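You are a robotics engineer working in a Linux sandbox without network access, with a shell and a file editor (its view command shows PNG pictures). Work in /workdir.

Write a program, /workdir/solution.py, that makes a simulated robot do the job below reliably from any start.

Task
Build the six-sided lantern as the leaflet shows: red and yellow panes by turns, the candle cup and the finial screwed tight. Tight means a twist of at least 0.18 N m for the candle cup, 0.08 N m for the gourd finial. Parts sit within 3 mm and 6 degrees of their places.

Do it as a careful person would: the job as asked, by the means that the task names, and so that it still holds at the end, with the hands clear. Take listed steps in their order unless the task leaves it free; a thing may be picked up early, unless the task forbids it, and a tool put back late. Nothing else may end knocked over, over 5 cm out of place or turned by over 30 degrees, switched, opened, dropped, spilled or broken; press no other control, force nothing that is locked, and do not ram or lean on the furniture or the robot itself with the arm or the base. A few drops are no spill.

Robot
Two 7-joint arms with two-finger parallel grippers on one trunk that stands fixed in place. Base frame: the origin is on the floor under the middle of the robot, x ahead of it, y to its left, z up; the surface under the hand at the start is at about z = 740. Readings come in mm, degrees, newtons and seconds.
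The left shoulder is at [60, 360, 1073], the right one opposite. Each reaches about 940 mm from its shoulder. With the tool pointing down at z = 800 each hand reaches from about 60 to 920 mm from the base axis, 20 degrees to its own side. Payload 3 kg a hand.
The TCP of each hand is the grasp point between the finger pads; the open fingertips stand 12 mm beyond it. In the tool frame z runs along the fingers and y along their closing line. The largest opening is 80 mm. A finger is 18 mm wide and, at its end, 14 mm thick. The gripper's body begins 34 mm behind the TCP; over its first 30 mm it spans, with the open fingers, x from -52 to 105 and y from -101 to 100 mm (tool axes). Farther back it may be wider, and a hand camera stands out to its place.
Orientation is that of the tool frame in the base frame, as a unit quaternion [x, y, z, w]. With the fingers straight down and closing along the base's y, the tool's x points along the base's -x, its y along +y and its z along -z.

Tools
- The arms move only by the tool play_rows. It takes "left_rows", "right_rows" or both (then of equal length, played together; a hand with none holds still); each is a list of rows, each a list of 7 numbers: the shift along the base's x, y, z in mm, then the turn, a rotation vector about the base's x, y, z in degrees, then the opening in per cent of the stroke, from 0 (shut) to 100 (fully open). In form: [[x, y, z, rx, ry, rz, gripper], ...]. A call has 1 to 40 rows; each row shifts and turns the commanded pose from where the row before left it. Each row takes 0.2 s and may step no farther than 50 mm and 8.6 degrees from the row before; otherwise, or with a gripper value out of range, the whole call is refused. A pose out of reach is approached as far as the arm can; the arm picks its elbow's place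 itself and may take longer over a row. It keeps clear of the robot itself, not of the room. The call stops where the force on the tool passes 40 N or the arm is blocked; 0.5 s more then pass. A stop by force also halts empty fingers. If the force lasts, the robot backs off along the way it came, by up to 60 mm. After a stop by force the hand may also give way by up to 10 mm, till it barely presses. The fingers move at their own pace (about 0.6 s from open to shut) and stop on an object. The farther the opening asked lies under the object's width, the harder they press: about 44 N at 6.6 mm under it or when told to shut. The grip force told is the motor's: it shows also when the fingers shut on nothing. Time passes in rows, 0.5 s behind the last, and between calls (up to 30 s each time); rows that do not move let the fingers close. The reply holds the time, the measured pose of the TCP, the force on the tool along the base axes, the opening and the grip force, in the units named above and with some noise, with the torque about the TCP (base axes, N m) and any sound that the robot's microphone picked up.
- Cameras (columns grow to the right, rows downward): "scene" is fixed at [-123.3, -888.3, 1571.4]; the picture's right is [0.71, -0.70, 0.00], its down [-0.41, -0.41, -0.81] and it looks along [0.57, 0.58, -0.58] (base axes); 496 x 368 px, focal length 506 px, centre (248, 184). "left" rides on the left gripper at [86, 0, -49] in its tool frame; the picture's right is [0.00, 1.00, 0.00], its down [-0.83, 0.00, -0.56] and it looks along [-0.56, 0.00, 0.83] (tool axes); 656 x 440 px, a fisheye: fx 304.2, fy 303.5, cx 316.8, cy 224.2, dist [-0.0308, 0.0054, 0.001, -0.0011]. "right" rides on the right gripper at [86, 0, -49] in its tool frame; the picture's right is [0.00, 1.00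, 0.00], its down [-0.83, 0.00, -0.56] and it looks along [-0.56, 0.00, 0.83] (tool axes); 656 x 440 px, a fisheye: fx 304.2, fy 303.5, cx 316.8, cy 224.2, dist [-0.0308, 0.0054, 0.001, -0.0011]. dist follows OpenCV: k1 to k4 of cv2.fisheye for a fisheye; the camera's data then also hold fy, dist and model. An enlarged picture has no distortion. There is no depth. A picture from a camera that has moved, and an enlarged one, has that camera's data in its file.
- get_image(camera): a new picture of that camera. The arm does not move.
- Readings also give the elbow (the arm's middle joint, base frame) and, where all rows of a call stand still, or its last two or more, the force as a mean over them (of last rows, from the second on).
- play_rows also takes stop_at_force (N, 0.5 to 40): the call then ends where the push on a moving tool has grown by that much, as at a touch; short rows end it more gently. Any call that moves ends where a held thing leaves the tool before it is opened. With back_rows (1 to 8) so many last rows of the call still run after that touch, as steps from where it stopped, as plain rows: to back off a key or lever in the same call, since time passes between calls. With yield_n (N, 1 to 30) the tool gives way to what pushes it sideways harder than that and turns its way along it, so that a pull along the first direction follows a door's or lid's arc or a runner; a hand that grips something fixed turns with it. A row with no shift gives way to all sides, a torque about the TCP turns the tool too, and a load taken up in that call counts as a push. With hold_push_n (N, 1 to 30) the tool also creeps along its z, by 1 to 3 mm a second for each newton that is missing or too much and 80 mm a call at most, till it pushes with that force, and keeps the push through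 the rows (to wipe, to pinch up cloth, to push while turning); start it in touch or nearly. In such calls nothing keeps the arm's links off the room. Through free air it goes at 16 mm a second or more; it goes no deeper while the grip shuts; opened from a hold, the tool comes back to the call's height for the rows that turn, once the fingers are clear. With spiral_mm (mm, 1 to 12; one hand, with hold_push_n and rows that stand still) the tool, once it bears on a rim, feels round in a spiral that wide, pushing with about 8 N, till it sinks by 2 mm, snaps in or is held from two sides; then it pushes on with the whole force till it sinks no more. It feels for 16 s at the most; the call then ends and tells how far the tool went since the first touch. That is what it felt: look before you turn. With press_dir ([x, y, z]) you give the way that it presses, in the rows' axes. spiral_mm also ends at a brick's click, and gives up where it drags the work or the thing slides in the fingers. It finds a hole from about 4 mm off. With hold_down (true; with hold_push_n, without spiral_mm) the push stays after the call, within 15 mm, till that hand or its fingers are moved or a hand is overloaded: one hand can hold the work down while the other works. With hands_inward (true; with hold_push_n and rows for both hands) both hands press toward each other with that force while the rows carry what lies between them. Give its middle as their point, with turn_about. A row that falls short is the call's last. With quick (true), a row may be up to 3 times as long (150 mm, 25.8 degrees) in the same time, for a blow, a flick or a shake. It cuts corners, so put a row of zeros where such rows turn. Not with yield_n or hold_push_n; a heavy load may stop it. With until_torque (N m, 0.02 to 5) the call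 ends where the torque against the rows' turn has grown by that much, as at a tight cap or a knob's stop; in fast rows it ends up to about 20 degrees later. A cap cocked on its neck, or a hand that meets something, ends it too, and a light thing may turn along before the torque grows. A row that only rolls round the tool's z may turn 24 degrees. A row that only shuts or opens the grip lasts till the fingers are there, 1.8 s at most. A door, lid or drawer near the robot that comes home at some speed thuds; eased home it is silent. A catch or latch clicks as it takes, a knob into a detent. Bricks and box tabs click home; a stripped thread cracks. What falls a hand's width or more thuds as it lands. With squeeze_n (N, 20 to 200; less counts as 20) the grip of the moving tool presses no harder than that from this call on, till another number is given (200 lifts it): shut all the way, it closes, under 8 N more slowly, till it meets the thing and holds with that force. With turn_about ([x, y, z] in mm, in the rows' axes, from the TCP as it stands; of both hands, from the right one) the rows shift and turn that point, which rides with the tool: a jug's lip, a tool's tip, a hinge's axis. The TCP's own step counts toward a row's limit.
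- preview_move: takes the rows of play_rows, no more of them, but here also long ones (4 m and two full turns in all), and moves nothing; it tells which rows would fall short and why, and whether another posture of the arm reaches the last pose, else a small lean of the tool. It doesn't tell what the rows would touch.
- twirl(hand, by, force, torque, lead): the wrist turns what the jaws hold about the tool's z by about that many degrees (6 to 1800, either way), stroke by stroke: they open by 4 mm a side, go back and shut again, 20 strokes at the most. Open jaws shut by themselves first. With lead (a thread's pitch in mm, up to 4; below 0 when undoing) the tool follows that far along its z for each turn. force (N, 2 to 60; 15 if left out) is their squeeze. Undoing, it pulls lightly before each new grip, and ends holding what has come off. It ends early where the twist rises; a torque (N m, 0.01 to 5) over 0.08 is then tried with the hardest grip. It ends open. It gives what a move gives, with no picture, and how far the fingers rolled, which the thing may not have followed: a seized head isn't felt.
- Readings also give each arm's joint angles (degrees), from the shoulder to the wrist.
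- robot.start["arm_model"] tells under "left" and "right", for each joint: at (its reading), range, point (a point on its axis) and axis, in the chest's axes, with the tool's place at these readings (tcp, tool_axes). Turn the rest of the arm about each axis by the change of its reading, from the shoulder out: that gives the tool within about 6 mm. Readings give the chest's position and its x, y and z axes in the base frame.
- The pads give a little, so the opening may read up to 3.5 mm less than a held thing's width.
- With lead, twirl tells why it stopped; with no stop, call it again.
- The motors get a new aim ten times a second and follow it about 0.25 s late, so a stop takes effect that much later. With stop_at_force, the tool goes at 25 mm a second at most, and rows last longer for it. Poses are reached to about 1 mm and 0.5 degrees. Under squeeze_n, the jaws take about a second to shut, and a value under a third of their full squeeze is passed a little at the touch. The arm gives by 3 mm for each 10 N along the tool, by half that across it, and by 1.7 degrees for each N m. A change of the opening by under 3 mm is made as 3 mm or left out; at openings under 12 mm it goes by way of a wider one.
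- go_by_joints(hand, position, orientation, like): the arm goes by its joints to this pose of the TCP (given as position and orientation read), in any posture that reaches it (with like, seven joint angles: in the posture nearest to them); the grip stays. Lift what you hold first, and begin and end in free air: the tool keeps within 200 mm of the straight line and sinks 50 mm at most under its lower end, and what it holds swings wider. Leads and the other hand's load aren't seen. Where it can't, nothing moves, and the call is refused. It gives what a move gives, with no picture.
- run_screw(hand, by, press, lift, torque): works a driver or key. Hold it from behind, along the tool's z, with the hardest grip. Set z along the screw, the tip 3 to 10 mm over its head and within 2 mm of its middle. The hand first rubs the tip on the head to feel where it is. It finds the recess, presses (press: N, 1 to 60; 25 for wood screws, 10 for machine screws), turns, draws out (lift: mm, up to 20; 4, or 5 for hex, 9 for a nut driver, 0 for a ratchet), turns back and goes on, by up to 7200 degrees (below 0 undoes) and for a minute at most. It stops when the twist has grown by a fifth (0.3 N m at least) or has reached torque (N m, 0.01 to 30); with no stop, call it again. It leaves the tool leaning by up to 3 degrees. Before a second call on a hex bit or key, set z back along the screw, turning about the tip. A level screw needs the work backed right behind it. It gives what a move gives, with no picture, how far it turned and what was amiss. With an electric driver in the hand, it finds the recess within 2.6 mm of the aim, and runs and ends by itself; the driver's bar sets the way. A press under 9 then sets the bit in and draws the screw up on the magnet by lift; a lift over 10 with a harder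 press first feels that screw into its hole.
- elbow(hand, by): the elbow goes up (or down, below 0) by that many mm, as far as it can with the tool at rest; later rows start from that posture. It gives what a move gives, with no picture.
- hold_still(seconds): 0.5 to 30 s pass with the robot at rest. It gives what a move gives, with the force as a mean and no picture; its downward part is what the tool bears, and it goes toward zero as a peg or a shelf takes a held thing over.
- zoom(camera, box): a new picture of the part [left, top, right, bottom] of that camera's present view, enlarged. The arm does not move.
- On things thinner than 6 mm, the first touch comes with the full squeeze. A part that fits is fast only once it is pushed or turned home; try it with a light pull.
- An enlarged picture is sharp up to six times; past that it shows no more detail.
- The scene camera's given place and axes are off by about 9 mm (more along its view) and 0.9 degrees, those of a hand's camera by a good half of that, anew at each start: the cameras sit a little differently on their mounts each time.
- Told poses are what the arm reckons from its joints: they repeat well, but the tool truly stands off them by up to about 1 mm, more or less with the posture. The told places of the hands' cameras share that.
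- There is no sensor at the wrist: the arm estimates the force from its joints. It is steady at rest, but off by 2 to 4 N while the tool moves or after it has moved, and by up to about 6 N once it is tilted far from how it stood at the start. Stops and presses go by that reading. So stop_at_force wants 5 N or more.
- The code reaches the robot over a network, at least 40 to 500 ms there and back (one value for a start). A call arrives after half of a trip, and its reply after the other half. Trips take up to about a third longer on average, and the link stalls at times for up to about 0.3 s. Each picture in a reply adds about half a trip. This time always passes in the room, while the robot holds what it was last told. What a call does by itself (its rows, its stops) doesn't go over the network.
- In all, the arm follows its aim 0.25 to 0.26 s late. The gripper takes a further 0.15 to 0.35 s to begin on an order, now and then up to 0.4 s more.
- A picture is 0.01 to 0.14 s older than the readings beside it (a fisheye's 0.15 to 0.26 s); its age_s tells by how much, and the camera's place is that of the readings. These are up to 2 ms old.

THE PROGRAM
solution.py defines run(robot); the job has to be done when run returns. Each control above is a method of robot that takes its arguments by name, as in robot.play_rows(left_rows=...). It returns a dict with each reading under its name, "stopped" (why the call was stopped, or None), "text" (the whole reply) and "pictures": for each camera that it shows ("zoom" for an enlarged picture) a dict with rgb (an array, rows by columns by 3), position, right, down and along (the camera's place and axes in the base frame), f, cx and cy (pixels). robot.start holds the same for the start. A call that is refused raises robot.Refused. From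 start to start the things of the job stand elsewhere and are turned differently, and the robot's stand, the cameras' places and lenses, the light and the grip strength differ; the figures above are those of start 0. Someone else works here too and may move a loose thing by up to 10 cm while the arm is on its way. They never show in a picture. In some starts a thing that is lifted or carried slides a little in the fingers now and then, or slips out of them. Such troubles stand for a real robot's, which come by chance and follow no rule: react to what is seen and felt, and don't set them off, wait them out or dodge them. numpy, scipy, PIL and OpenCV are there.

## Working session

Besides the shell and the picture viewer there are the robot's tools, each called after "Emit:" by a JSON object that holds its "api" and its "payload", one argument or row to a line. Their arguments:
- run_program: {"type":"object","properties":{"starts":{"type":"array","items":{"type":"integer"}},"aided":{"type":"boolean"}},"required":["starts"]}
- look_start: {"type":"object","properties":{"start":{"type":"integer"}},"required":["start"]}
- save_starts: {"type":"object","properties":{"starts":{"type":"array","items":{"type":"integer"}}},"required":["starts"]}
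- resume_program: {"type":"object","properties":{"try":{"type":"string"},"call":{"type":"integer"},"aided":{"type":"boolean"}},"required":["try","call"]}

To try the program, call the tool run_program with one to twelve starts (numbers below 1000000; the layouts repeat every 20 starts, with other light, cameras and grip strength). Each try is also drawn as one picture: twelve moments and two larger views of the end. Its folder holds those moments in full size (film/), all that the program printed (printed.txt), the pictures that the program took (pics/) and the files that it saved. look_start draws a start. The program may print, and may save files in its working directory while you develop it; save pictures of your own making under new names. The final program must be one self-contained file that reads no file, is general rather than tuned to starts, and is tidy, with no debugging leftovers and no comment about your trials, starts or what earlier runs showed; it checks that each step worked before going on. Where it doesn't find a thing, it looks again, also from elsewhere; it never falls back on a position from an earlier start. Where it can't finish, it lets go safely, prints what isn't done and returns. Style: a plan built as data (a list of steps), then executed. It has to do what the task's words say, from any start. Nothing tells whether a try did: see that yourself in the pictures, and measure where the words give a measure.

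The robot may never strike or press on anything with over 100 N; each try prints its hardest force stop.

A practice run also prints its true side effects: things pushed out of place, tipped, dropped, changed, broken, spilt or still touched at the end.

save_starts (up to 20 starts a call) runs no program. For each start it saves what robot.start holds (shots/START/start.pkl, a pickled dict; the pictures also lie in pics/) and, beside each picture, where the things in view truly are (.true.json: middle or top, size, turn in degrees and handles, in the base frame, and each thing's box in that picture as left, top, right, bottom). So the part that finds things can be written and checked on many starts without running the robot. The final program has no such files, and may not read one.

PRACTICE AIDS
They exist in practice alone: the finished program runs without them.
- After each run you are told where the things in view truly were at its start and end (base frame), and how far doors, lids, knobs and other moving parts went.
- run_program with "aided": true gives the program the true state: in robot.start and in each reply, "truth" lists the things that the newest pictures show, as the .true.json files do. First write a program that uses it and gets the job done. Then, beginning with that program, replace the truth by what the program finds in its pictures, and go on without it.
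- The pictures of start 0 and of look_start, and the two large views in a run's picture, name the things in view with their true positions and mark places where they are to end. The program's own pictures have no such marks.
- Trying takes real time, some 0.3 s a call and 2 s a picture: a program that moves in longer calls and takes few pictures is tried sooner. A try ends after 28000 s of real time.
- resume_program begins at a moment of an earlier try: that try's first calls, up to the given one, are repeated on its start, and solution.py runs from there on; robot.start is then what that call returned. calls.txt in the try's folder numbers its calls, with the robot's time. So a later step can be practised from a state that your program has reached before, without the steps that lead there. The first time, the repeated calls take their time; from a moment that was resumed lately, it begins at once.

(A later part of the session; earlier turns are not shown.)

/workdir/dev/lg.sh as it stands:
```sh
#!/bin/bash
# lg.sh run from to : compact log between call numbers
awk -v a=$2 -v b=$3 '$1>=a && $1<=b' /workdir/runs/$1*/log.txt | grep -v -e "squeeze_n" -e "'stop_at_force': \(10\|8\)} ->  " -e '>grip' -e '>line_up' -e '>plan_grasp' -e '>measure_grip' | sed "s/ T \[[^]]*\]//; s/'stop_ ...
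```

```bash
cd /workdir; sed -n '/^ 16[5-8] /p' runs/019_start47/log.txt | cut -c1-200; dev/lg.sh 019_start47 360 400 | tail -28; echo; dev/lg.sh 019_start42 150 400 | grep -v -e 'play 5 ' -e 'play [34] {saf: 7} -> \[' -e '>take' -e '>insert' -e '>mount' -e '>check' -e '>confirm'| tail -75
```

```text
 165  329.9   mean torque 0.27 [648.5  -9.7 798.9] yaw 120
 168  334.9   !! screw the right hand did not arrive: out of reach
 168  334.9  >recover 
 360 596.5 fits ['0.89'] state [-0.3 -0. 0.2 -0.1 0.1 0. ]
 360 596.5 = in hand [ 2.7 -0.2 103.7] [ -48. -0.2 -173.4] pose [719.9 139.2 892.8] tilt 0.2 yaw -88.3 | err [-0.3 6.3 0.3] true [720.0, 133.0, 952.0] tilt 2 yaw -88.0
 364 604.8 play 12 {saf: 7} -> row 5 (right force changed by as much as was [719.4 137.2 862.9] yaw 92 F [-1.0, -1.0, 0.0] w 6.1
 365 622.1 play 3 {push: 8, 'spiral_mm': 3, 'press_dir': [0, 0, -1]} -> [718.1 137.4 862. ] yaw 91 F [1.9, -0.2, 7.6] w 6.1
 366 622.1 fits ['0.88'] state [-0.6 0. -0.1 0.2 2.4 -0.1]
 366 622.1 = in hand [ 3.2 -0.2 103.3] [ 51.6 -0.2 172.4] pose [719.6 135.9 758.7] tilt 2.7 yaw -89.6 | err [-0.2 6.6 0.2] true [719.0, 132.0, 818.0] tilt 4 yaw -90.0
 367 623.9 !! insert the right hand did not arrive: out of reach
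 367 623.9 !! set_down the right hand did not arrive: out of reach
 367 623.9 !! recover the right hand did not arrive: out of reach
 367 623.9 >mount red pane
 367 623.9 >take red pane red pane
 368 623.9 preview left hand would fall short: row 5, 6 (row 5: the arm would meet the other arm; short by 145.0 mm and 6.0 degrees; no clear posture reaches the last pose fro
 369 623.9 preview left hand would fall short: row 5, 6 (row 5: the arm would meet the other arm; short by 117.0 mm and 5.0 degrees; no clear posture reaches the last pose fro
 370 623.9 preview left hand would fall short: row 2, 3, 4, 5, 6 (row 2: the arm would meet the other arm; short by 34.0 mm and 6.0 degrees; no clear posture reaches the last 
 371 623.9 = grasp right tool [716.9 140.4 872.2] z [0.0, 0.22, -0.98] yaw 90 in part [ 0. 0. 105.] w 6 30 merit 16
 373 629.8 >check right
 373 629.8 after? AttributeError("'Arm' object has no attribute 'kind'")
 373 629.8 Traceback (most recent call last):

 262 437.1 = holder [710.6 78.9 738.6] tilt 0.0 yaw -97.2 | err [ 0.6 1.9 -1.4] true [710.0, 77.0, 750.0] tilt 0 yaw -98.0
 269 447.1 fits ['0.86'] state [-0.8 -0.5 1. -0.1 1. -0.4]
 269 447.1 = in hand [ 1. -0.6 105.7] [ 24.9 0.1 177.9] pose [687.2 153.9 765.8] tilt 0.7 yaw -96.7 | err [-0.6 1.6 -1.7] true [688.0, 153.0, 827.0] tilt 0 yaw -97.0
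 271 450.6 fits ['0.85'] state [ 2.5 -1.2 -1.1 0. 0. -0. ]
 271 450.6 = base [483. -70.7 738.9] tilt 0.0 yaw 19.4 | err [ 1. -0.7 -1.1] true [482.0, -70.0, 763.0] tilt 0 yaw 79.0
 272 450.6 fits ['0.89'] state [-0.1 0. 0.2 0. -0.2 -0.1]
 272 450.6 = in hand [ 1.2 -0.5 105.9] [ 24.6 0. 177.8] pose [557.3 -83.1 783.4] tilt 0.4 yaw -100.6 | err [-0.1 1.9 -2.1] true [557.0, -85.0, 845.0] tilt 1 yaw -101.0
 277 458.9 play 12 {saf: 7} -> row 11 (right force changed by as much as wa [528.9 -79.3 862.2] yaw 79 F [0.7, 1.4, 2.0] w 6.1
 278 458.9 fits ['0.82'] state [-0.5 -0. 0.5 -0.1 0.6 0. ]
 278 458.9 = in hand [ 1.8 -0.6 106.2] [ 25.5 0.2 177.7] pose [529. -79. 756.] tilt 0.9 yaw -100.7 | err [ 0.5 1.7 -2.5] true [529.0, -80.0, 818.0] tilt 0 yaw -101.0
 282 465.6 fits ['0.80', '0.67'] state [-1. 0.3 -0.8 0. -0.5 -0. ]
 282 465.6 = red pane [529.8 -79.4 756.9] tilt 0.0 yaw -100.6 | err [ 0.8 0.6 -1.6] true [529.0, -80.0, 818.0] tilt 1 yaw -101.0
 282 465.6 #### step 9 stand yellow pane 1 in its slot
 283 465.6 = grasp right tool [680.5 10.2 856. ] z [-0.1, 0.01, -0.99] yaw 83 in part [ 0. 0. 112.] w 6 30 merit 27
 286 470.3 fits ['0.69'] state [-2.4 -0.6 -0.8 0. 0. 0.1]
 286 470.3 = holder [708.2 78.3 739.2] tilt 0.0 yaw -97.1 | err [-1.8 1.3 -0.8] true [710.0, 77.0, 750.0] tilt 0 yaw -98.0
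 292 478.5 fits ['0.83'] state [-0.5 -0.6 0.8 -0.2 0.1 -0.4]
 292 478.5 = in hand [ 0.5 -0.6 112.8] [ 0.1 0.3 179.6] pose [668.9 10.1 766.1] tilt 6.2 yaw -96.9 | err [-0.6 0.6 -2.7] true [676.0, 9.0, 828.0] tilt 6 yaw -97.0
 294 483.6 fits ['0.80'] state [-1.5 1.3 -0.7 0. 0. 0. ]
 294 483.6 = base [481.5 -69.3 739.3] tilt 0.0 yaw 19.4 | err [-0.5 0.7 -0.7] true [482.0, -70.0, 763.0] tilt 0 yaw 78.0
 295 483.6 fits ['0.83'] state [-0.2 0. 0.1 0.1 -0. -0.2]
 295 483.6 = in hand [ 0.7 -0.6 112.9] [ 0.1 0.1 179.5] pose [406.5 -55.9 783.4] tilt 0.3 yaw -100.2 | err [-0.4 0.8 -2.1] true [407.0, -57.0, 845.0] tilt 0 yaw -101.0
 306 497.9 play 12 {saf: 7} -> row 11 (right force changed by as much as wa [435. -60.5 868.6] yaw 79 F [0.7, 1.0, 1.4] w 6.1
 307 497.9 fits ['0.73'] state [ 0.1 -0.1 0.1 -0.2 -0.4 -0.4]
 307 497.9 = in hand [ 0.5 -0.7 113. ] [ -0.5 0.4 179. ] pose [435.4 -59.7 755.6] tilt 0.3 yaw -100.2 | err [ 0.6 1.1 -2.9] true [435.0, -61.0, 818.0] tilt 0 yaw -101.0
 311 504.0 fits ['0.79', '0.66'] state [ 0.5 0. -0.9 0.2 -0.5 0.1]
 311 504.0 = yellow pane [434.7 -60.6 757.3] tilt 0.0 yaw -100.6 | err [-0.3 0.4 -1.2] true [435.0, -61.0, 818.0] tilt 0 yaw -101.0
 311 504.0 #### step 10 stand yellow pane 2 in its slot
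 312 504.0 preview left hand would fall short: row 7, 8 (row 7: the arm would meet the other arm; short by 102.0 mm and 21.0 degrees; no clear posture reaches the last pose fr
 313 504.0 = grasp right tool [735.5 74.9 850. ] z [0.08, 0.25, -0.96] yaw 83 in part [ 0. 0. 105.] w 6 57 merit 6
 316 510.1 fits ['0.53'] state [ 1.5 -0.3 -0.7 0. 0. 0.8]
 316 510.1 = holder [709.7 78. 739.3] tilt 0.0 yaw -96.3 | err [-0.3 1. -0.7] true [710.0, 77.0, 750.0] tilt 0 yaw -97.0
 322 519.2 fits ['0.84'] state [-0.4 -0.5 1.4 0.1 0.1 -0.4]
 322 519.2 = in hand [ 0.7 -0.5 106.3] [ 23.5 -0.3 178.1] pose [741.7 74.7 766.4] tilt 3.0 yaw -95.9 | err [ 0.6 1.1 -2.2] true [738.0, 74.0, 828.0] tilt 3 yaw -96.0
 324 524.5 fits ['0.70'] state [ 0.1 -2.7 -0.7 0. 0. 0.1]
 324 524.5 = base [481.6 -72. 739.3] tilt 0.0 yaw 19.5 | err [-0.4 -2. -0.7] true [482.0, -70.0, 763.0] tilt 0 yaw 78.0
 325 524.5 fits ['0.87'] state [-0.7 -0. 0. -0.2 0.6 -0.2]
 325 524.5 = in hand [ 1.4 -0.5 106.1] [ 24.4 0. 177.8] pose [ 506.8 -142.5 784.4] tilt 0.6 yaw -160.5 | err [ 1.4 0.5 -1.1] true [506.0, -143.0, 845.0] tilt 0 yaw -161.0
 329 531.8 play 12 {saf: 7} -> row 12 (right force changed by as much as wa [ 496.4 -115.8 862.5] yaw 19 F [0.0, 1.5, 2.6] w 6.1
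 330 531.8 fits ['0.47', '0.60', '0.51', '0.65'] state [ 11.4 0.7 -12.4 0.4 -0.7 1.5]
 330 531.8 = in hand [-12.9 -0.1 97. ] [ -23.3 0.3 -177.5] pose [ 485.2 -119.8 765.4] tilt 0.6 yaw -162.1 | err [-12.4 -3.8 6.9] true [497.0, -116.0, 818.0] tilt 0 yaw -161.0
 333 537.1 fits ['0.76'] state [-0.3 -0.2 -0.6 0. 0. -0.2]
 333 537.1 = base [481.2 -72.2 739.4] tilt 0.0 yaw 19.3 | err [-0.8 -1.2 -0.6] true [482.0, -71.0, 763.0] tilt 0 yaw 78.0
 334 537.1 fits ['0.72'] state [-3.9 -0.2 1.5 0.2 -3.1 -0.5]
 334 537.1 = in hand [-8.7 -0.3 97.6] [ -18.5 0.6 -178.6] pose [ 516.1 -141.9 783.2] tilt 3.2 yaw -160.2 | err [-6.1 -1.8 5.6] true [519.0, -141.0, 837.0] tilt 0 yaw -160.0
 344 548.6 play 12 {saf: 7} -> row 2 (right force changed by as much as was [ 505.8 -113.9 870.2] yaw 20 F [-0.3, 0.8, 1.7] w 6.1
 345 565.6 play 3 {push: 8, 'spiral_mm': 3, 'press_dir': [0, 0, -1]} -> [ 504. -113.4 868.8] yaw 22 F [2.1, -0.3, 10.1] w 6.1
 346 565.6 fits ['0.86'] state [-1. 0. 0.3 -0.1 1.5 -0.3]
 346 565.6 = in hand [-7.7 -0.2 97.7] [ -20.9 0.5 -178.7] pose [ 494.3 -117.6 771.3] tilt 1.7 yaw -158.3 | err [-7.1 -1.9 -1.2] true [503.0, -115.0, 832.0] tilt 1 yaw -159.0
 347 567.2 !! insert the right hand did not arrive: out of reach
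 347 567.2 !! mount the right hand did not arrive: out of reach
 347 567.2 >recover 
 347 567.2 >set_down 
 349 572.3 fits ['0.46'] state [ 1.2 0.2 -1.3 0. 0. -0.1]
 349 572.3 = holder [711. 78.2 738.7] tilt 0.0 yaw -96.3 | err [ 2. 1.2 -1.3] true [709.0, 77.0, 750.0] tilt 0 yaw -97.0
 350 572.3 fits ['0.76'] state [-1.5 -0. 0.5 -0.1 -0.2 0. ]
 350 572.3 = in hand [-6.1 -0.2 97.9] [ -20.5 0.2 -178.7] pose [684.8 155.4 802.1] tilt 0.0 yaw -96.4 | err [-1.1 -3.6 -1.4] true [686.0, 159.0, 863.0] tilt 0 yaw -96.0
 357 581.3 play 12 {saf: 7} -> row 5 (right force changed by as much as was [687.2 158.7 856.1] yaw 84 F [1.6, 1.9, 1.5] w 6.1
 358 581.3 fits ['0.82'] state [ 0.2 0. -0.2 -0.2 0.5 0.1]
 358 581.3 = in hand [-6.3 -0.2 97.7] [ -21.2 -0. -178.6] pose [686.6 151.8 758.4] tilt 0.4 yaw -96.0 | err [-1.3 -4.9 -1.1] true [688.0, 157.0, 819.0] tilt 0 yaw -96.0
 361 584.5 fits ['0.49'] state [ 0.1 0.1 -1.2 0. 0. -0. ]
 361 584.5 = holder [711. 78.3 738.8] tilt 0.0 yaw -96.4 | err [ 2. 1.3 -1.2] true [709.0, 77.0, 750.0] tilt 0 yaw -97.0
 362 584.5 fits ['0.74'] state [-0.4 -0. 0.2 0.2 -0. -0.1]
 362 584.5 = in hand [-5.9 -0.2 97.8] [ -21.2 0.2 -178.6] pose [686.5 153.1 801.7] tilt 0.4 yaw -96.1 | err [-0.6 -4.5 -1.8] true [687.0, 158.0, 863.0] tilt 0 yaw -96.0
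 366 590.6 play 12 {saf: 7} -> row 5 (right force changed by as much as was [687.7 158.7 856. ] yaw 84 F [0.9, 1.9, 1.3] w 6.1
 367 607.8 play 3 {push: 8, 'spiral_mm': 3, 'press_dir': [0, 0, -1]} -> [686.4 157.5 854.3] yaw 82 F [0.6, 2.7, 8.3] w 6.1
 368 607.8 fits ['0.84'] state [ 0.6 0. -0.9 -0.2 -1.1 0.2]
 368 607.8 = in hand [-6.7 -0.2 97. ] [ -19.5 -0.2 -178.6] pose [685.8 153.8 757.1] tilt 1.7 yaw -98.1 | err [-1.3 -6. -1.4] true [687.0, 158.0, 818.0] tilt 4 yaw -98.0
 369 609.4 !! insert the right hand did not arrive: out of reach
 369 609.4 !! set_down the right hand did not arrive: out of reach
 369 609.4 !! recover the right hand did not arrive: out of reach
 370 609.4 preview left hand would fall short: row 2, 3, 4, 5, 6, 7 (row 2: the arm would meet the other arm; short by 85.0 mm and 16.0 degrees; no clear posture reaches the l
 371 609.4 = grasp right tool [684.9 149.2 871.8] z [0.03, 0.28, -0.96] yaw 82 in part [ 0. -0. 105.] w 6 30 merit 21
 373 613.1 after? AttributeError("'Arm' object has no attribute 'kind'")
 373 613.1 Traceback (most recent call last):
```

```bash
cd /workdir && wc -l src/*.py && cat src/a_geometry.py src/b_models.py
```

```text
  203 src/a_geometry.py
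  158 src/b_models.py
  239 src/c_vision.py
   98 src/d_world.py
  198 src/e_search.py
  219 src/f_arm.py
  195 src/g_lookout.py
  365 src/h_builder.py
   52 src/i_plan.py
 1727 total
"""Builds the six-sided table lantern with two arms.

Every part has a measured model. The models are fitted to the edges in the hand
cameras' pictures, both on the table and in the fingers, and the arm is steered
by the difference between the held part and its place. Units: mm, degrees, N.
"""
import itertools
from dataclasses import dataclass, field
from functools import cached_property

import cv2
import numpy as np
from scipy import ndimage
from scipy.spatial import ConvexHull
from scipy.spatial.transform import Rotation

HANDS = ("left", "right")
TABLE = 740.0
UP = np.array([0.0, 0.0, 1.0])
RANDOM = np.random.default_rng(0)


class Trouble(Exception):
    """A step did not work as it should."""


# ------------------------------------------------------------------ frames

def shift(x=0.0, y=0.0, z=0.0):
    frame = np.eye(4)
    frame[:3, 3] = x, y, z
    return frame


def turn(x=0.0, y=0.0, z=0.0):
    """The frame turned by a rotation vector in degrees."""
    frame = np.eye(4)
    frame[:3, :3] = cv2.Rodrigues(np.radians([x, y, z], dtype=float))[0]
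    return frame


def inverse(frame):
    return np.linalg.inv(frame)


def apply(frame, points):
    return np.asarray(points, float) @ frame[:3, :3].T + frame[:3, 3]


def origin(frame):
    return frame[:3, 3].copy()


def placed(frame, point):
    frame = frame.copy()
    frame[:3, 3] = point
    return frame


def nudged(frame, step):
    """The frame shifted along and turned about the outer axes, at its own origin."""
    return placed(turn(*step[3:6]) @ frame, origin(frame) + step[:3])


def difference(start, goal):
    """The step that nudges one frame onto another."""
    spin = Rotation.from_matrix(goal[:3, :3] @ start[:3, :3].T).as_rotvec(degrees=True)
    return np.r_[origin(goal) - origin(start), spin]


def norm(vector):
    return float(np.linalg.norm(vector))


def unit(vector):
    return vector / np.maximum(np.linalg.norm(vector, axis=-1, keepdims=True), 1e-9)


def wrap(angle, period=360.0):
    return (angle + period / 2) % period - period / 2


def bearing(vector):
    return float(np.degrees(np.arctan2(vector[1], vector[0])))


def tilt(frame):
    """The angle between the frame's z and the vertical."""
    return float(np.degrees(np.arccos(np.clip(frame[2, 2], -1, 1))))


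def aligning(axis, goal):
    """The least turn that brings one direction onto another."""
    normal = np.cross(axis, goal)
    angle = np.degrees(np.arctan2(norm(normal), axis @ goal))
    return turn(*(unit(normal) * angle)) if norm(normal) > 1e-9 else turn(x=angle)


def tool_pose(point, yaw, pitch=0.0, roll=0.0):
    """Fingers down; at yaw 0 the camera is on the robot's side, and pitch raises it."""
    return shift(*point) @ turn(z=yaw) @ turn(y=pitch) @ turn(x=roll) @ turn(y=180)


def tool_yaw(tool):
    return wrap(bearing(tool[:3, 1]) - 90)


# ------------------------------------------------------------------ shapes

@dataclass
class Shape:
    """A mesh. Each edge names two corners, the two faces at it, and whether it shows as a crease."""
    corners: np.ndarray
    faces: np.ndarray
    normals: np.ndarray
    edges: np.ndarray

    def __add__(self, other):
        corners, faces = len(self.corners), len(self.faces)
        return Shape(np.vstack([self.corners, other.corners]),
                     np.vstack([self.faces, other.faces + corners]),
                     np.vstack([self.normals, other.normals]),
                     np.vstack([self.edges, other.edges + [corners, corners, faces, faces, 0]]))

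    def moved(self, frame):
        return Shape(apply(frame, self.corners), self.faces, self.normals @ frame[:3, :3].T, self.edges)

    def plain(self):
        """The same body, hiding what lies behind it but with no edges to look for."""
        return Shape(self.corners, self.faces, self.normals, self.edges[:0])

    def dots(self, spacing):
        """Points all over the surface, at most this far apart."""
        a, b, c = (self.corners[self.faces[:, k]] for k in range(3))
        steps = np.ceil(np.linalg.norm([b - a, c - b, a - c], axis=2).max(0) / spacing).clip(1).astype(int)
        points = []
        for n in np.unique(steps):
            shares = np.array([(i, j, n - i - j) for i in range(n + 1) for j in range(n + 1 - i)]) / n
            points.append((shares @ np.stack([a, b, c], 1)[steps == n]).reshape(-1, 3))
        points = np.vstack(points)
        return points[np.unique(np.floor(points / spacing * 2), axis=0, return_index=True)[1]]


def joined(shapes):
    shapes = list(shapes)
    return sum(shapes[1:], shapes[0])


def loft(rings, creases=(), ribs=False):
    """The skin over rings of points that run anticlockwise and climb on the outside."""
    rings = np.asarray(rings, float)
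    count, sides = rings.shape[:2]
    ring, side = np.divmod(np.arange((count - 1) * sides), sides)
    a, b = ring * sides + side, ring * sides + (side + 1) % sides
    c, d = b + sides, a + sides
    corners = rings.reshape(-1, 3)
    normals = unit(np.cross(corners[c] - corners[a], corners[d] - corners[b]))
    before = ring * sides + (side - 1) % sides
    along = np.c_[a, d, a, before, ribs & ((normals * normals[before]).sum(1) < 0.6)]
    around = np.c_[a, b, a, a - sides, np.isin(ring, creases)][ring > 0]
    return Shape(corners, np.vstack([np.c_[a, b, c], np.c_[a, c, d]]),
                 np.vstack([normals, normals]), np.vstack([along, around]))


def lathe(profile, creases=(), sides=40, ribs=False):
    """A turned body from (radius, height) pairs; with few sides the radius is that of the flats."""
    angle = np.arange(sides) * 2 * np.pi / sides
    scale = 1 / np.cos(np.pi / sides) if sides < 12 else 1.0
    return loft([np.c_[r * scale * np.cos(angle), r * scale * np.sin(angle), np.full(sides, z)]
                 for r, z in profile], creases, ribs)


def slab(*levels, creases=(), ribs=False):
    """A body through rectangles, each given as (x0, x1, y0, y1, z) from the lowest up."""
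    rings = [np.array([[x0, y0, z], [x1, y0, z], [x1, y1, z], [x0, y1, z]], float)
             for x0, x1, y0, y1, z in levels]
    ends = [np.tile(ring.mean(0), (4, 1)) for ring in (rings[0], rings[-1])]
    return loft([ends[0], *rings, ends[1]], creases, ribs)


def box(x0, x1, y0, y1, z0, z1):
    return slab((x0, x1, y0, y1, z0), (x0, x1, y0, y1, z1), creases=(1, 2), ribs=True)


def outline(points, normal):
    """A closed line drawn on a face."""
    index = np.arange(len(points))
    return Shape(np.array(points, float), np.zeros((1, 3), int), np.array([normal], float),
                 np.c_[index, np.roll(index, -1), 0 * index, 0 * index, 0 * index + 1])


def tube(path, radius, sides=10):
    """A wire along a path of (x, z) pairs."""
    path = np.array([[x, 0, z] for x, z in path], float)
    across = np.array([0.0, 1.0, 0.0])
    angle = (np.arange(sides) * 2 * np.pi / sides)[:, None]
    return loft([point + radius * (np.cos(angle) * across + np.sin(angle) * np.cross(way, across))
                 for point, way in zip(path, unit(np.gradient(path, axis=0)))])


def sixfold(shape, phase=0.0):
    return joined(shape.moved(turn(z=phase + 60 * k)) for k in range(6))


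# ------------------------------------------------------------------ the parts and the hand

DECK = 32.0
SLOT_RADIUS = 47.6
TONGUE = 14.0
PANE_HEIGHT = 119.0


def base_shape():
    near, far = SLOT_RADIUS - 3.3, SLOT_RADIUS + 3.3
    slot = outline([(-20.3, near, DECK), (20.3, near, DECK), (20.3, far, DECK), (-20.3, far, DECK)], UP)
    body = lathe([(0, 0), (65.8, 0), (65.8, 6), (56, 12), (56, 19), (62.35, 19), (62.35, DECK), (0, DECK)], (6,), 6)
    return body + sixfold(slot) + lathe([(3.9, DECK), (3.9, 45), (3, 46), (0, 46)], sides=20)


def roof_shape():
    body = lathe([(0, 9), (51.3, 9), (51.3, 6), (54.5, 0), (58.8, 0), (58.8, 9), (65.8, 9), (65.8, 13),
                  (48, 16), (30, 23.7), (12, 38), (0, 38)], (4, 7), 6)
    knob = lathe([(0, 36), (15, 36), (15, 51.3), (14.3, 52), (2.9, 52), (2.9, 63.3), (2.3, 64), (0, 64)], sides=32)
    rib = tube([(16.4, 36.7), (35, 23.9), (55, 16.4), (74, 13.9), (77.6, 16.8), (80.7, 22.2)], 1.6)
    return body + knob + sixfold(rib)


def pane_shape():
    window = outline([(-20.2, -3, 20.5), (20.2, -3, 20.5), (20.2, -3, 112.7), (-20.2, -3, 112.7)], (0, -1, 0))
    tongue = slab((-19, 19, -2, 2, 0), (-20, 20, -3, 3, 1.3), (-20, 20, -3, 3, TONGUE))
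    frame = slab((-25, 25, -3, 3, TONGUE), (-25, 25, -3, 3, PANE_HEIGHT - 0.7),
                 (-24.3, 24.3, -2.4, 2.4, PANE_HEIGHT), creases=(3,), ribs=True)
    return tongue + frame + window + window.moved(turn(z=180))


def finger_shapes(opening):
    """The tips and shanks of both fingers, with a little to spare."""
    inner = opening / 2
    tip = box(-10, 10, inner - 0.5, inner + 15, -7, 12.5)
    shank = slab((-13, 13, inner + 4, inner + 27, -36), (-10, 10, inner - 0.5, inner + 15, -7))
    return [shape.moved(turn(z=side)).plain() for shape in (tip, shank) for side in (0, 180)]


def hand_boxes(opening):
    """The hand as boxes in the tool frame, each a low and a high corner: the fingers come first."""
    inner = opening / 2
    return np.array([
        [(-9, inner, -7), (9, inner + 14.5, 12)], [(-9, -inner - 14.5, -7), (9, -inner, 12)],
        [(-11, inner, -18), (11, inner + 21, -7)], [(-11, -inner - 21, -18), (11, -inner, -7)],
        [(-12, inner, -34), (12, inner + 27, -18)], [(-12, -inner - 27, -34), (12, -inner, -18)],
        [(-26, -101, -48), (26, 101, -34)], [(-33, -103, -105), (33, 103, -48)],
        [(-52, -45, -105), (-26, 45, -39)], [(26, -28, -125), (98, 28, -42)], [(98, -28, -125), (112, 28, -60)],
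        [(-55, -55, -275), (55, 55, -105)]], float)


@dataclass(eq=False)
class Kind:
    """A sort of thing, with its z up as it is mounted.

    It is held across its width at the grip height, and lying on its side at the flank height.
    It looks the same after a turn by its symmetry (0: any turn), and rights itself from a lean.
    """
    name: str
    shape: Shape
    tints: tuple
    grip: float = 0.0
    flank: float = 0.0
    width: float = 0.0
    symmetry: float = 0.0
    lean: float = 0.0

    def __post_init__(self):
        self.bounds = np.array([self.shape.corners.min(0), self.shape.corners.max(0)])
        self.middle, self.height = self.bounds.mean(0), self.bounds[1, 2]
        self.radius = float(np.linalg.norm(self.shape.corners - self.middle, axis=1).max())
        self.dots = self.shape.dots(np.clip(self.radius / 18, 3.5, 9))
        self.hull = self.shape.corners[ConvexHull(self.shape.corners).vertices]


BASE = Kind("base", base_shape(), ("rosewood",), symmetry=60)
HOLDER = Kind("holder", box(-102, 102, -50, 50, 0, 20), ("beech",), symmetry=180)
LEAFLET = Kind("leaflet", slab((-210, 210, -96.5, 96.5, 0), (-210, 210, -1, 1, 265), ribs=True),
               ("cream", "grey", "brass", "rosewood", "red"), symmetry=180)
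ROOF = Kind("roof", roof_shape(), ("rosewood",), grip=51.5, width=30, symmetry=60, lean=10)
RED = Kind("red pane", pane_shape(), ("red",), grip=112, flank=105, width=6, symmetry=180)
YELLOW = Kind("yellow pane", pane_shape(), ("brass",), grip=112, flank=105, width=6, symmetry=180)
PAN = Kind("drip pan", lathe([(4.5, 2), (4.5, 0), (20, 0), (26, 5), (26, 12), (24.6, 12), (24.6, 5.3), (19, 2),
                              (4.5, 2), (4.5, 0)], (1, 3, 4, 5, 6, 8)),
           ("brass",), grip=14, flank=8, width=52, lean=102)
CUP = Kind("candle cup", lathe([(0, 12), (4.3, 12), (4.3, 0), (11, 0), (11, 3), (8, 6), (8, 11), (14.5, 16),
                                (14.5, 34), (12.6, 34), (11.25, 33), (11.25, 18), (0, 18)], (2, 3, 4, 7, 8, 10)),
           ("brass",), grip=26.5, flank=25, width=29, lean=14)
CANDLE = Kind("candle", lathe([(0, 0), (10, 0), (10.9, 1), (10.9, 52), (2.4, 52), (4.4, 57.7), (1, 70), (0, 70)],
                              (3,)), ("cream",), grip=44, flank=44, width=22, lean=7)
FINIAL = Kind("finial", lathe([(0, 9), (3.3, 9), (3.3, 0), (11, 0), (13.5, 3), (13.5, 14), (11, 18), (6, 21),
                               (8.5, 25), (8.5, 29), (0.05, 38), (0, 38)], (2, 3)),
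              ("brass",), grip=15, flank=11, width=27, lean=22)
PANES = (RED, YELLOW)

HOLDER_SLOTS = [shift(x, y, 6) for y in (-33, 33) for x in (-72, 0, 72)]
HOLDER_LEAN = turn(x=-6)
PITCH = 1.5
LENS = np.array([[0, -0.8269, -0.5624, 86], [1, 0, 0, 0], [0, -0.5624, 0.8269, -48.6], [0, 0, 0, 1]])

# Colours as the logarithms of red and blue over green, less those of the felt.
TINTS = {"felt": (0, 0), "brass": (0.47, -0.58), "cream": (0.29, 0.05), "grey": (0.22, 0.22),
         "rosewood": (0.76, 0.06), "beech": (0.48, -0.16), "red": (1.3, -0.2)}


@dataclass(eq=False)
class Seat:
    """Where a kind of part goes, in the frame of its host.

    It goes in by the depth, the last of which may be a thread that is tightened to the twist (N m).
    While the host is looked at, the part waits that far aside from its way in.
    """
    kind: Kind
    host: Kind
    frame: np.ndarray
    depth: float
    thread: float = 0.0
    twist: float = 0.0
    aside: float = 0.0


class Thing:
    """A thing whose pose counts from its host, a thing or an arm, if it has one; it is None while unknown."""

    def __init__(self, kind, pose=None, host=None):
        self.kind, self.seat, self.last_pose = kind, None, None
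        self.local, self.host = pose, host

    @property
    def pose(self):
        if self.host is None:
            return self.local
        return None if self.host.pose is None else self.host.pose @ self.local

    def put(self, pose, host=None, seat=None):
        self.local, self.host, self.seat = inverse(host.pose) @ pose if host else pose, host, seat

    def forget(self):
        if self.pose is not None:
            self.last_pose = self.pose
            self.put(None)

    @property
    def root(self):
        """The thing at the bottom of the stack that this one is part of."""
        return self.host.root if isinstance(self.host, Thing) else self

    def rides_on(self, host):
        return self.host is host or (isinstance(self.host, Thing) and self.host.rides_on(host))

    @property
    def middle(self):
        return apply(self.pose, self.kind.middle)

    @property
    def hull(self):
        return apply(self.pose, self.kind.hull)
```

```bash
cd /workdir && cat src/c_vision.py src/d_world.py
```

```text
# ------------------------------------------------------------------ pictures

class View:
    """A picture from a hand's camera; near holds the shapes of the fingers and their load in the tool frame."""

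    def __init__(self, picture, tool, mount, near=(), felt=None):
        self.rgb = picture["rgb"].astype(np.float32)
        self.soft = cv2.GaussianBlur(self.rgb, (0, 0), 0.8)
        self.size = np.array(self.rgb.shape[1::-1])
        self.focal = np.array([picture["f"], picture.get("fy", picture["f"])])
        self.centre = np.array([picture["cx"], picture["cy"]])
        self.dist = picture.get("dist") if picture.get("model") == "fisheye" else None
        self.tool, self.camera, self.near, self.felt = tool, tool @ mount, near, felt

    def bend(self, angle):
        return angle * (1 + sum(k * angle ** (2 * i + 2) for i, k in enumerate(self.dist)))

    def project(self, points):
        """The pixels of points given in the camera's frame."""
        flat, depth = points[..., :2], points[..., 2:]
        if self.dist is None:
            return flat / np.maximum(depth, 1.0) * self.focal + self.centre
        radius = np.maximum(np.linalg.norm(flat, axis=-1, keepdims=True), 1e-9)
        return flat / radius * self.bend(np.minimum(np.arctan2(radius, depth), 1.5)) * self.focal + self.centre

    def pixels(self, points):
        return self.project(apply(inverse(self.camera), points))

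    def inside(self, pixels, margin=2.0):
        good = ((pixels >= margin) & (pixels <= self.size - 1 - margin)).all(-1)
        if self.dist is not None:
            good &= np.linalg.norm((pixels - self.centre) / self.focal, axis=-1) < 1.0
        return good

    def hand(self):
        """The fingers and their load in the base frame."""
        return joined(self.near).moved(self.tool).plain()

    def silhouette(self, points, margin=0):
        """The pixels covered by the convex hull of these points."""
        mask = np.zeros(self.rgb.shape[:2], np.uint8)
        points = apply(inverse(self.camera), points)
        if (points[:, 2] > 5).sum() > 2:
            corners = np.clip(self.project(points[points[:, 2] > 5]), -3000, 3000)
            line = cv2.convexHull(np.rint(corners).astype(np.int32))
            cv2.fillConvexPoly(mask, line, 1)
            cv2.polylines(mask, [line], True, 1, 2 * margin + 1)
        return mask > 0

    @cached_property
    def open_pixels(self):
        """The pixels that show the room rather than the hand or the lens's rim."""
        pixels = np.dstack(np.meshgrid(*map(np.arange, self.size)))
        hand = [self.silhouette(apply(self.tool, shape.corners), 3) for shape in self.near]
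        return self.inside(pixels, 1) & ~np.any(hand, 0)

    @cached_property
    def chroma(self):
        soft = cv2.GaussianBlur(self.rgb, (0, 0), 2.0 if self.dist is None else 0.8) + 4
        return np.log(soft[..., [0, 2]] / soft[..., 1:2])

    def felt_chroma(self):
        """The colour in which this camera shows the felt, if it shows enough of it."""
        green = (self.chroma.max(2) < -0.04) & (self.chroma.sum(2) < -0.25) & (self.soft[..., 1] > 30)
        return np.median(self.chroma[green], 0) if green.mean() > 0.03 else self.felt

    @cached_property
    def labels(self):
        """Each pixel's nearest tint; the felt's counts only where it is close."""
        distance = np.stack([np.linalg.norm(self.chroma - self.felt - tint, axis=2) for tint in TINTS.values()])
        distance[0] = np.where(distance[0] < 0.115, 0, 9)
        return np.where(self.open_pixels, distance.argmin(0), -1)

    def tinted(self, *tints):
        return np.isin(self.labels, [list(TINTS).index(tint) for tint in tints])


def sample(image, pixels):
    pixels = np.asarray(pixels, np.float32)
    return cv2.remap(image, pixels[..., 0], pixels[..., 1], cv2.INTER_LINEAR, borderMode=cv2.BORDER_REPLICATE)


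def hidden(points, shape, slack=0.01):
    """Which points lie behind the shape, both in the camera's frame."""
    a, b, c = (shape.corners[shape.faces[:, k]] for k in range(3))
    normals = np.cross(b - a, c - a)
    offsets = (normals * a).sum(1)
    front = offsets < -1e-6
    a, b, c, normals, offsets = a[front], b[front], c[front], normals[front], offsets[front]
    hit = points @ normals.T * (1 - slack) < offsets
    for first, second in ((a, b), (b, c), (c, a)):
        hit &= points @ np.cross(first, second).T <= 0
    return hit.any(1)


def visible_marks(view, shape, frame, others, count):
    """Evenly spread points on the edges that show: their edges' corners and their shares of the way."""
    body = shape.moved(frame)
    first, second, left, right, crease = shape.edges.T
    facing = [(body.normals[face] * body.corners[first]).sum(1) < 0 for face in (left, right)]
    shows = (facing[0] != facing[1]) | ((crease > 0) & facing[0])
    ends = shape.edges[shows, :2]
    rays = unit(body.corners[ends])
    length = np.linalg.norm(rays[:, 1] - rays[:, 0], axis=1)
    total = np.r_[0, np.cumsum(length)]
    way = (np.arange(count) + 0.5) / count * total[-1]
    which = np.minimum(np.searchsorted(total, way) - 1, len(ends) - 1)
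    share = ((way - total[which]) / np.maximum(length[which], 1e-9))[:, None]
    ends = ends[which]
    points = body.corners[ends[:, 0]] * (1 - share) + body.corners[ends[:, 1]] * share
    keep = view.inside(view.project(points), 4) & (points[:, 2] > 15)
    keep[keep] = ~hidden(points[keep], body + others.moved(inverse(view.camera)))
    return ends[keep], share[keep]


def edge_strength(view, pixels, normals, offsets):
    """How strongly the colour changes across each mark, at each offset along its normal."""
    line = pixels[:, None] + normals[:, None] * offsets[:, :, None]
    sideways = normals[:, None, ::-1] * [1, -1]
    colour = sum(sample(view.soft, line + k * sideways) for k in (-2.0, 0.0, 2.0)) / 3
    slope = np.linalg.norm(np.gradient(colour, axis=1), axis=2)
    return slope * view.inside(line), colour.mean(2)


class Marks:
    """The edge marks of a shape in several views, and what the pictures hold across them."""

    def __init__(self, shape, views, others, place, state, free, count):
        self.parts, self.views = [], views
        trials = [state] + [state + 0.01 * np.eye(len(state))[k] for k in free]
        for index, frames in enumerate(zip(*map(place, trials))):
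            view = views[index]
            ends, share = visible_marks(view, shape, frames[0], others[index], count)
            start, end = shape.corners[ends[:, 0]], shape.corners[ends[:, 1]]
            points = start + (end - start) * share
            pixels = [view.project(apply(frame, points)) for frame in frames]
            along = unit(view.project(apply(frames[0], points + 0.05 * unit(end - start))) - pixels[0])
            normals = along[:, ::-1] * [1, -1]
            slopes = np.stack([((p - pixels[0]) * normals).sum(1) / 0.01 for p in pixels[1:]], 1)
            self.parts.append((pixels[0], normals, slopes))
        self.slopes = np.vstack([part[2] for part in self.parts])

    def scan(self, reach):
        """Reads the pictures up to reach pixels to both sides of every mark."""
        self.reach = reach
        offsets = np.arange(-reach, reach + 1.0)
        read = [edge_strength(view, pixels, normals, np.tile(offsets, (len(pixels), 1)))
                for view, (pixels, normals, _) in zip(self.views, self.parts) if len(pixels)]
        slope, level = (np.vstack(column) for column in zip(*read))
        before, after = np.roll(slope, 1, 1), np.roll(slope, -1, 1)
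        peak = (slope > before) & (slope >= after)
        peak[:, [0, -1]] = False
        contrast = slope / (level + 25)
        self.worth = peak * np.clip((contrast - 0.02) / 0.07, 0, 1)
        self.where = offsets + peak * 0.5 * (after - before) / np.maximum(2 * slope - before - after, 1e-6)

    def search(self, mean, spread, tries=1200):
        """The step that puts most marks on edges, by ever narrower random trials."""
        rows = np.arange(len(self.slopes))
        distance = np.abs(np.arange(-self.reach, self.reach + 1))
        best = np.zeros(len(mean))
        seeds = mean + RANDOM.standard_normal((tries * 2, len(mean))) * spread
        for narrow in (0.2, 0.1, 0.05):
            width = max(1.0, self.reach * narrow * 0.5)
            bell = -0.5 * (distance[distance <= 3 * width] / width) ** 2
            table = np.exp(ndimage.grey_dilation(np.log(self.worth + 1e-3), structure=bell[None]))
            table[:, [0, -1]] = 0
            seeds[0] = best
            column = np.clip(np.rint(seeds @ self.slopes.T).astype(int) + self.reach, 0, 2 * self.reach)
            score = table[rows, column].mean(1) - 0.002 * (((seeds - mean) / spread) ** 2).sum(1)
            elite = seeds[np.argsort(-score)[:30]]
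            best = elite[0]
            seeds = elite[RANDOM.integers(30, size=tries)]
            seeds = seeds + RANDOM.standard_normal(seeds.shape) * spread * narrow
        return best

    def settle(self, step, mean, spread, widths):
        """Robust least squares from a step on; returns it with each mark's weight."""
        rows = np.arange(len(self.slopes))
        for width in widths:
            miss = self.where - (self.slopes @ step)[:, None]
            likely = self.worth * np.exp(-0.5 * (miss / width) ** 2)
            column = likely.argmax(1)
            weight, self.found = likely[rows, column], self.where[rows, column]
            weighted = self.slopes.T * weight / (2 * width ** 2)
            self.certainty = weighted @ self.slopes + np.diag(spread ** -2.0)
            step = np.linalg.solve(self.certainty, weighted @ self.found + mean / spread ** 2)
        return step, weight


@dataclass
class Fit:
    state: np.ndarray
    support: float
    marks: int
    pose: np.ndarray = None


def fit_state(shape, views, place, spread, others=None, count=350, searches=2):
    """Fits the numbers that place(numbers) turns into the shape's frame in each camera's frame."""
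    spread = np.array(spread, float)
    free = np.flatnonzero(spread)
    others = [view.hand() + others if others else view.hand() for view in views]
    state, support, total = np.zeros(len(spread)), 0.0, 0
    for stage in range(searches + 2):
        marks = Marks(shape, views, others, place, state, free, count)
        total = len(marks.slopes)
        if total < 12:
            return Fit(state, 0.0, total)
        step = np.zeros(len(free))
        if stage < searches:
            wide = spread[free] * 0.4 ** stage
            doubt = np.percentile(np.linalg.norm(marks.slopes * wide, axis=1), 80)
            marks.scan(int(np.clip(2.5 * doubt, 6, 90)))
            step = marks.search(step, wide)
            widths = np.geomspace(max(2.5, marks.reach / 15), 1.5, 6)
        else:
            marks.scan(8)
            widths = (2.5, 2.0, 1.5, 1.2, 1.2, 1.2)
        step, weight = marks.settle(step, -state[free], spread[free], widths)
        state[free] += step
        support = float(weight.mean())
    return Fit(state, support, total)


def fit_pose(shape, views, pose, spread, others=None, axes=None, **options):
    """Fits a shape's base-frame pose; spread is the doubt in shift and turn along the given axes."""
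    axes = np.eye(3) if axes is None else axes[:3, :3]
    cameras = [inverse(view.camera) for view in views]

    def moved(state):
        return nudged(pose, np.r_[axes @ state[:3], axes @ state[3:]])

    fit = fit_state(shape, views, lambda state: [camera @ moved(state) for camera in cameras],
                    spread, others, **options)
    fit.pose = moved(fit.state)
    return fit



# ------------------------------------------------------------------ the table

CELL = 4.0
GRID = np.stack(np.meshgrid(np.arange(180, 1220, CELL), np.arange(-860, 560, CELL), [TABLE], indexing="ij"), -1)[:, :, 0]
CLUTTER_HEIGHT = 66.0


def from_above(views, images, height=0.0):
    """The views' images laid on the grid at a height over the table, and where each view sees it."""
    pixels = [view.pixels(GRID + height * UP) for view in views]
    seen = np.array([view.inside(at) & (sample(view.open_pixels.astype(np.float32), at) > 0.99)
                     for view, at in zip(views, pixels)])
    return np.array([sample(image.astype(np.float32), at) for image, at in zip(images, pixels)]) * seen, seen


def bare_felt(views):
    """The cells that some view shows to be bare."""
    return from_above(views, [view.tinted("felt") for view in views])[0].max(0) > 0.8


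def covered(points):
    """The cells under the convex hull of these points."""
    cells = np.rint((points[:, :2] - GRID[0, 0, :2]) / CELL).astype(np.int32)[:, ::-1].copy()
    return cv2.fillConvexPoly(np.zeros(GRID.shape[:2], np.uint8), cv2.convexHull(cells), 1) > 0


def headroom(frame, boxes):
    """How high the lowest corner of some boxes lies over the table."""
    return float((boxes * frame[2, :3]).min(1).sum(1).min() + frame[2, 3] - TABLE)


def clearance(points, frame, boxes, enough=25.0):
    """The least distance between points and boxes that are given in a frame."""
    local = frame[:3, :3].T @ points.T - (frame[:3, 3] @ frame[:3, :3])[:, None]
    near = (local > boxes.min((0, 1))[:, None] - enough) & (local < boxes.max((0, 1))[:, None] + enough)
    local, boxes = local[:, near[0] & near[1] & near[2]].astype(np.float32), boxes.astype(np.float32)[..., None]
    squares = sum((local[k] - local[k].clip(boxes[:, 0, k], boxes[:, 1, k])) ** 2 for k in range(3))
    return float(np.sqrt(squares.min(initial=enough ** 2)))


class World:
    """What is known of the table: its felt, the things on it, and the clutter that has no model."""

    def __init__(self):
        self.things = [Thing(kind) for kind in (BASE, ROOF, HOLDER, PAN, CUP, FINIAL, CANDLE)]
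        self.table = self.clutter = self.seen = np.zeros(GRID.shape[:2], bool)

    def all(self, *kinds):
        return [thing for thing in self.things if thing.kind in kinds]

    def the(self, kind):
        return self.all(kind)[0]

    def riders(self, host):
        return [thing for thing in self.things if thing.rides_on(host)]

    def seated(self, seat):
        return next((thing for thing in self.things if thing.seat is seat), None)

    def standing(self, *but):
        """The things whose place is known and that no hand carries."""
        return [thing for thing in self.things if thing.pose is not None and not thing.root.host and thing not in but]

    def assembly(self, host):
        """A thing's shape with all that sits on it; only the holder's panes add edges to look for."""
        shapes = [self.assembly(thing).moved(thing.local) for thing in self.things if thing.host is host]
        return joined([host.kind.shape] + [shape if host.kind is HOLDER else shape.plain() for shape in shapes])

    def obstacles(self, *but):
        """Points on everything that the hand has to keep off."""
        cells = GRID[::2, ::2][self.clutter[::2, ::2]]
        columns = [cells + UP * height for height in np.arange(CLUTTER_HEIGHT, 0, -16)]
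        return np.vstack(columns + [apply(thing.pose, thing.kind.dots) for thing in self.standing(*but)])

    def map_table(self, views):
        patches, _ = ndimage.label(ndimage.binary_opening(bare_felt(views), iterations=2))
        felt = np.isin(patches, np.flatnonzero(np.bincount(patches[patches > 0], minlength=1) > 400))
        if not felt.any():
            raise Trouble("the table is not in sight")
        corners = cv2.boxPoints(cv2.minAreaRect(GRID[felt][:, :2].astype(np.float32)))
        self.table = covered(corners)

    def map_clutter(self, views):
        strange = [~np.any([view.tinted("felt")] + [view.silhouette(thing.hull, 3) for thing in self.standing()], 0)
                   for view in views]
        shown, seen = from_above(views, strange)
        self.clutter = ndimage.binary_opening((shown.max(0) > 0.5) & self.table & ~bare_felt(views), iterations=2)
        self.seen = seen.any(0)

    def free_spots(self, radius, *but):
        """Points of the felt with that much room, each with its distance from the nearest thing."""
        taken = np.any([self.clutter] + [covered(thing.hull) for thing in self.standing(*but)], 0)
        room, rim = (ndimage.distance_transform_edt(np.pad(cells, 1))[1:-1:5, 1:-1:5] * CELL
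                     for cells in (~taken, self.table & self.seen))
        good = (room > radius + 12) & (rim > radius + 5)
        return list(zip(GRID[::5, ::5][good], np.minimum(room, rim + 40)[good]))
```

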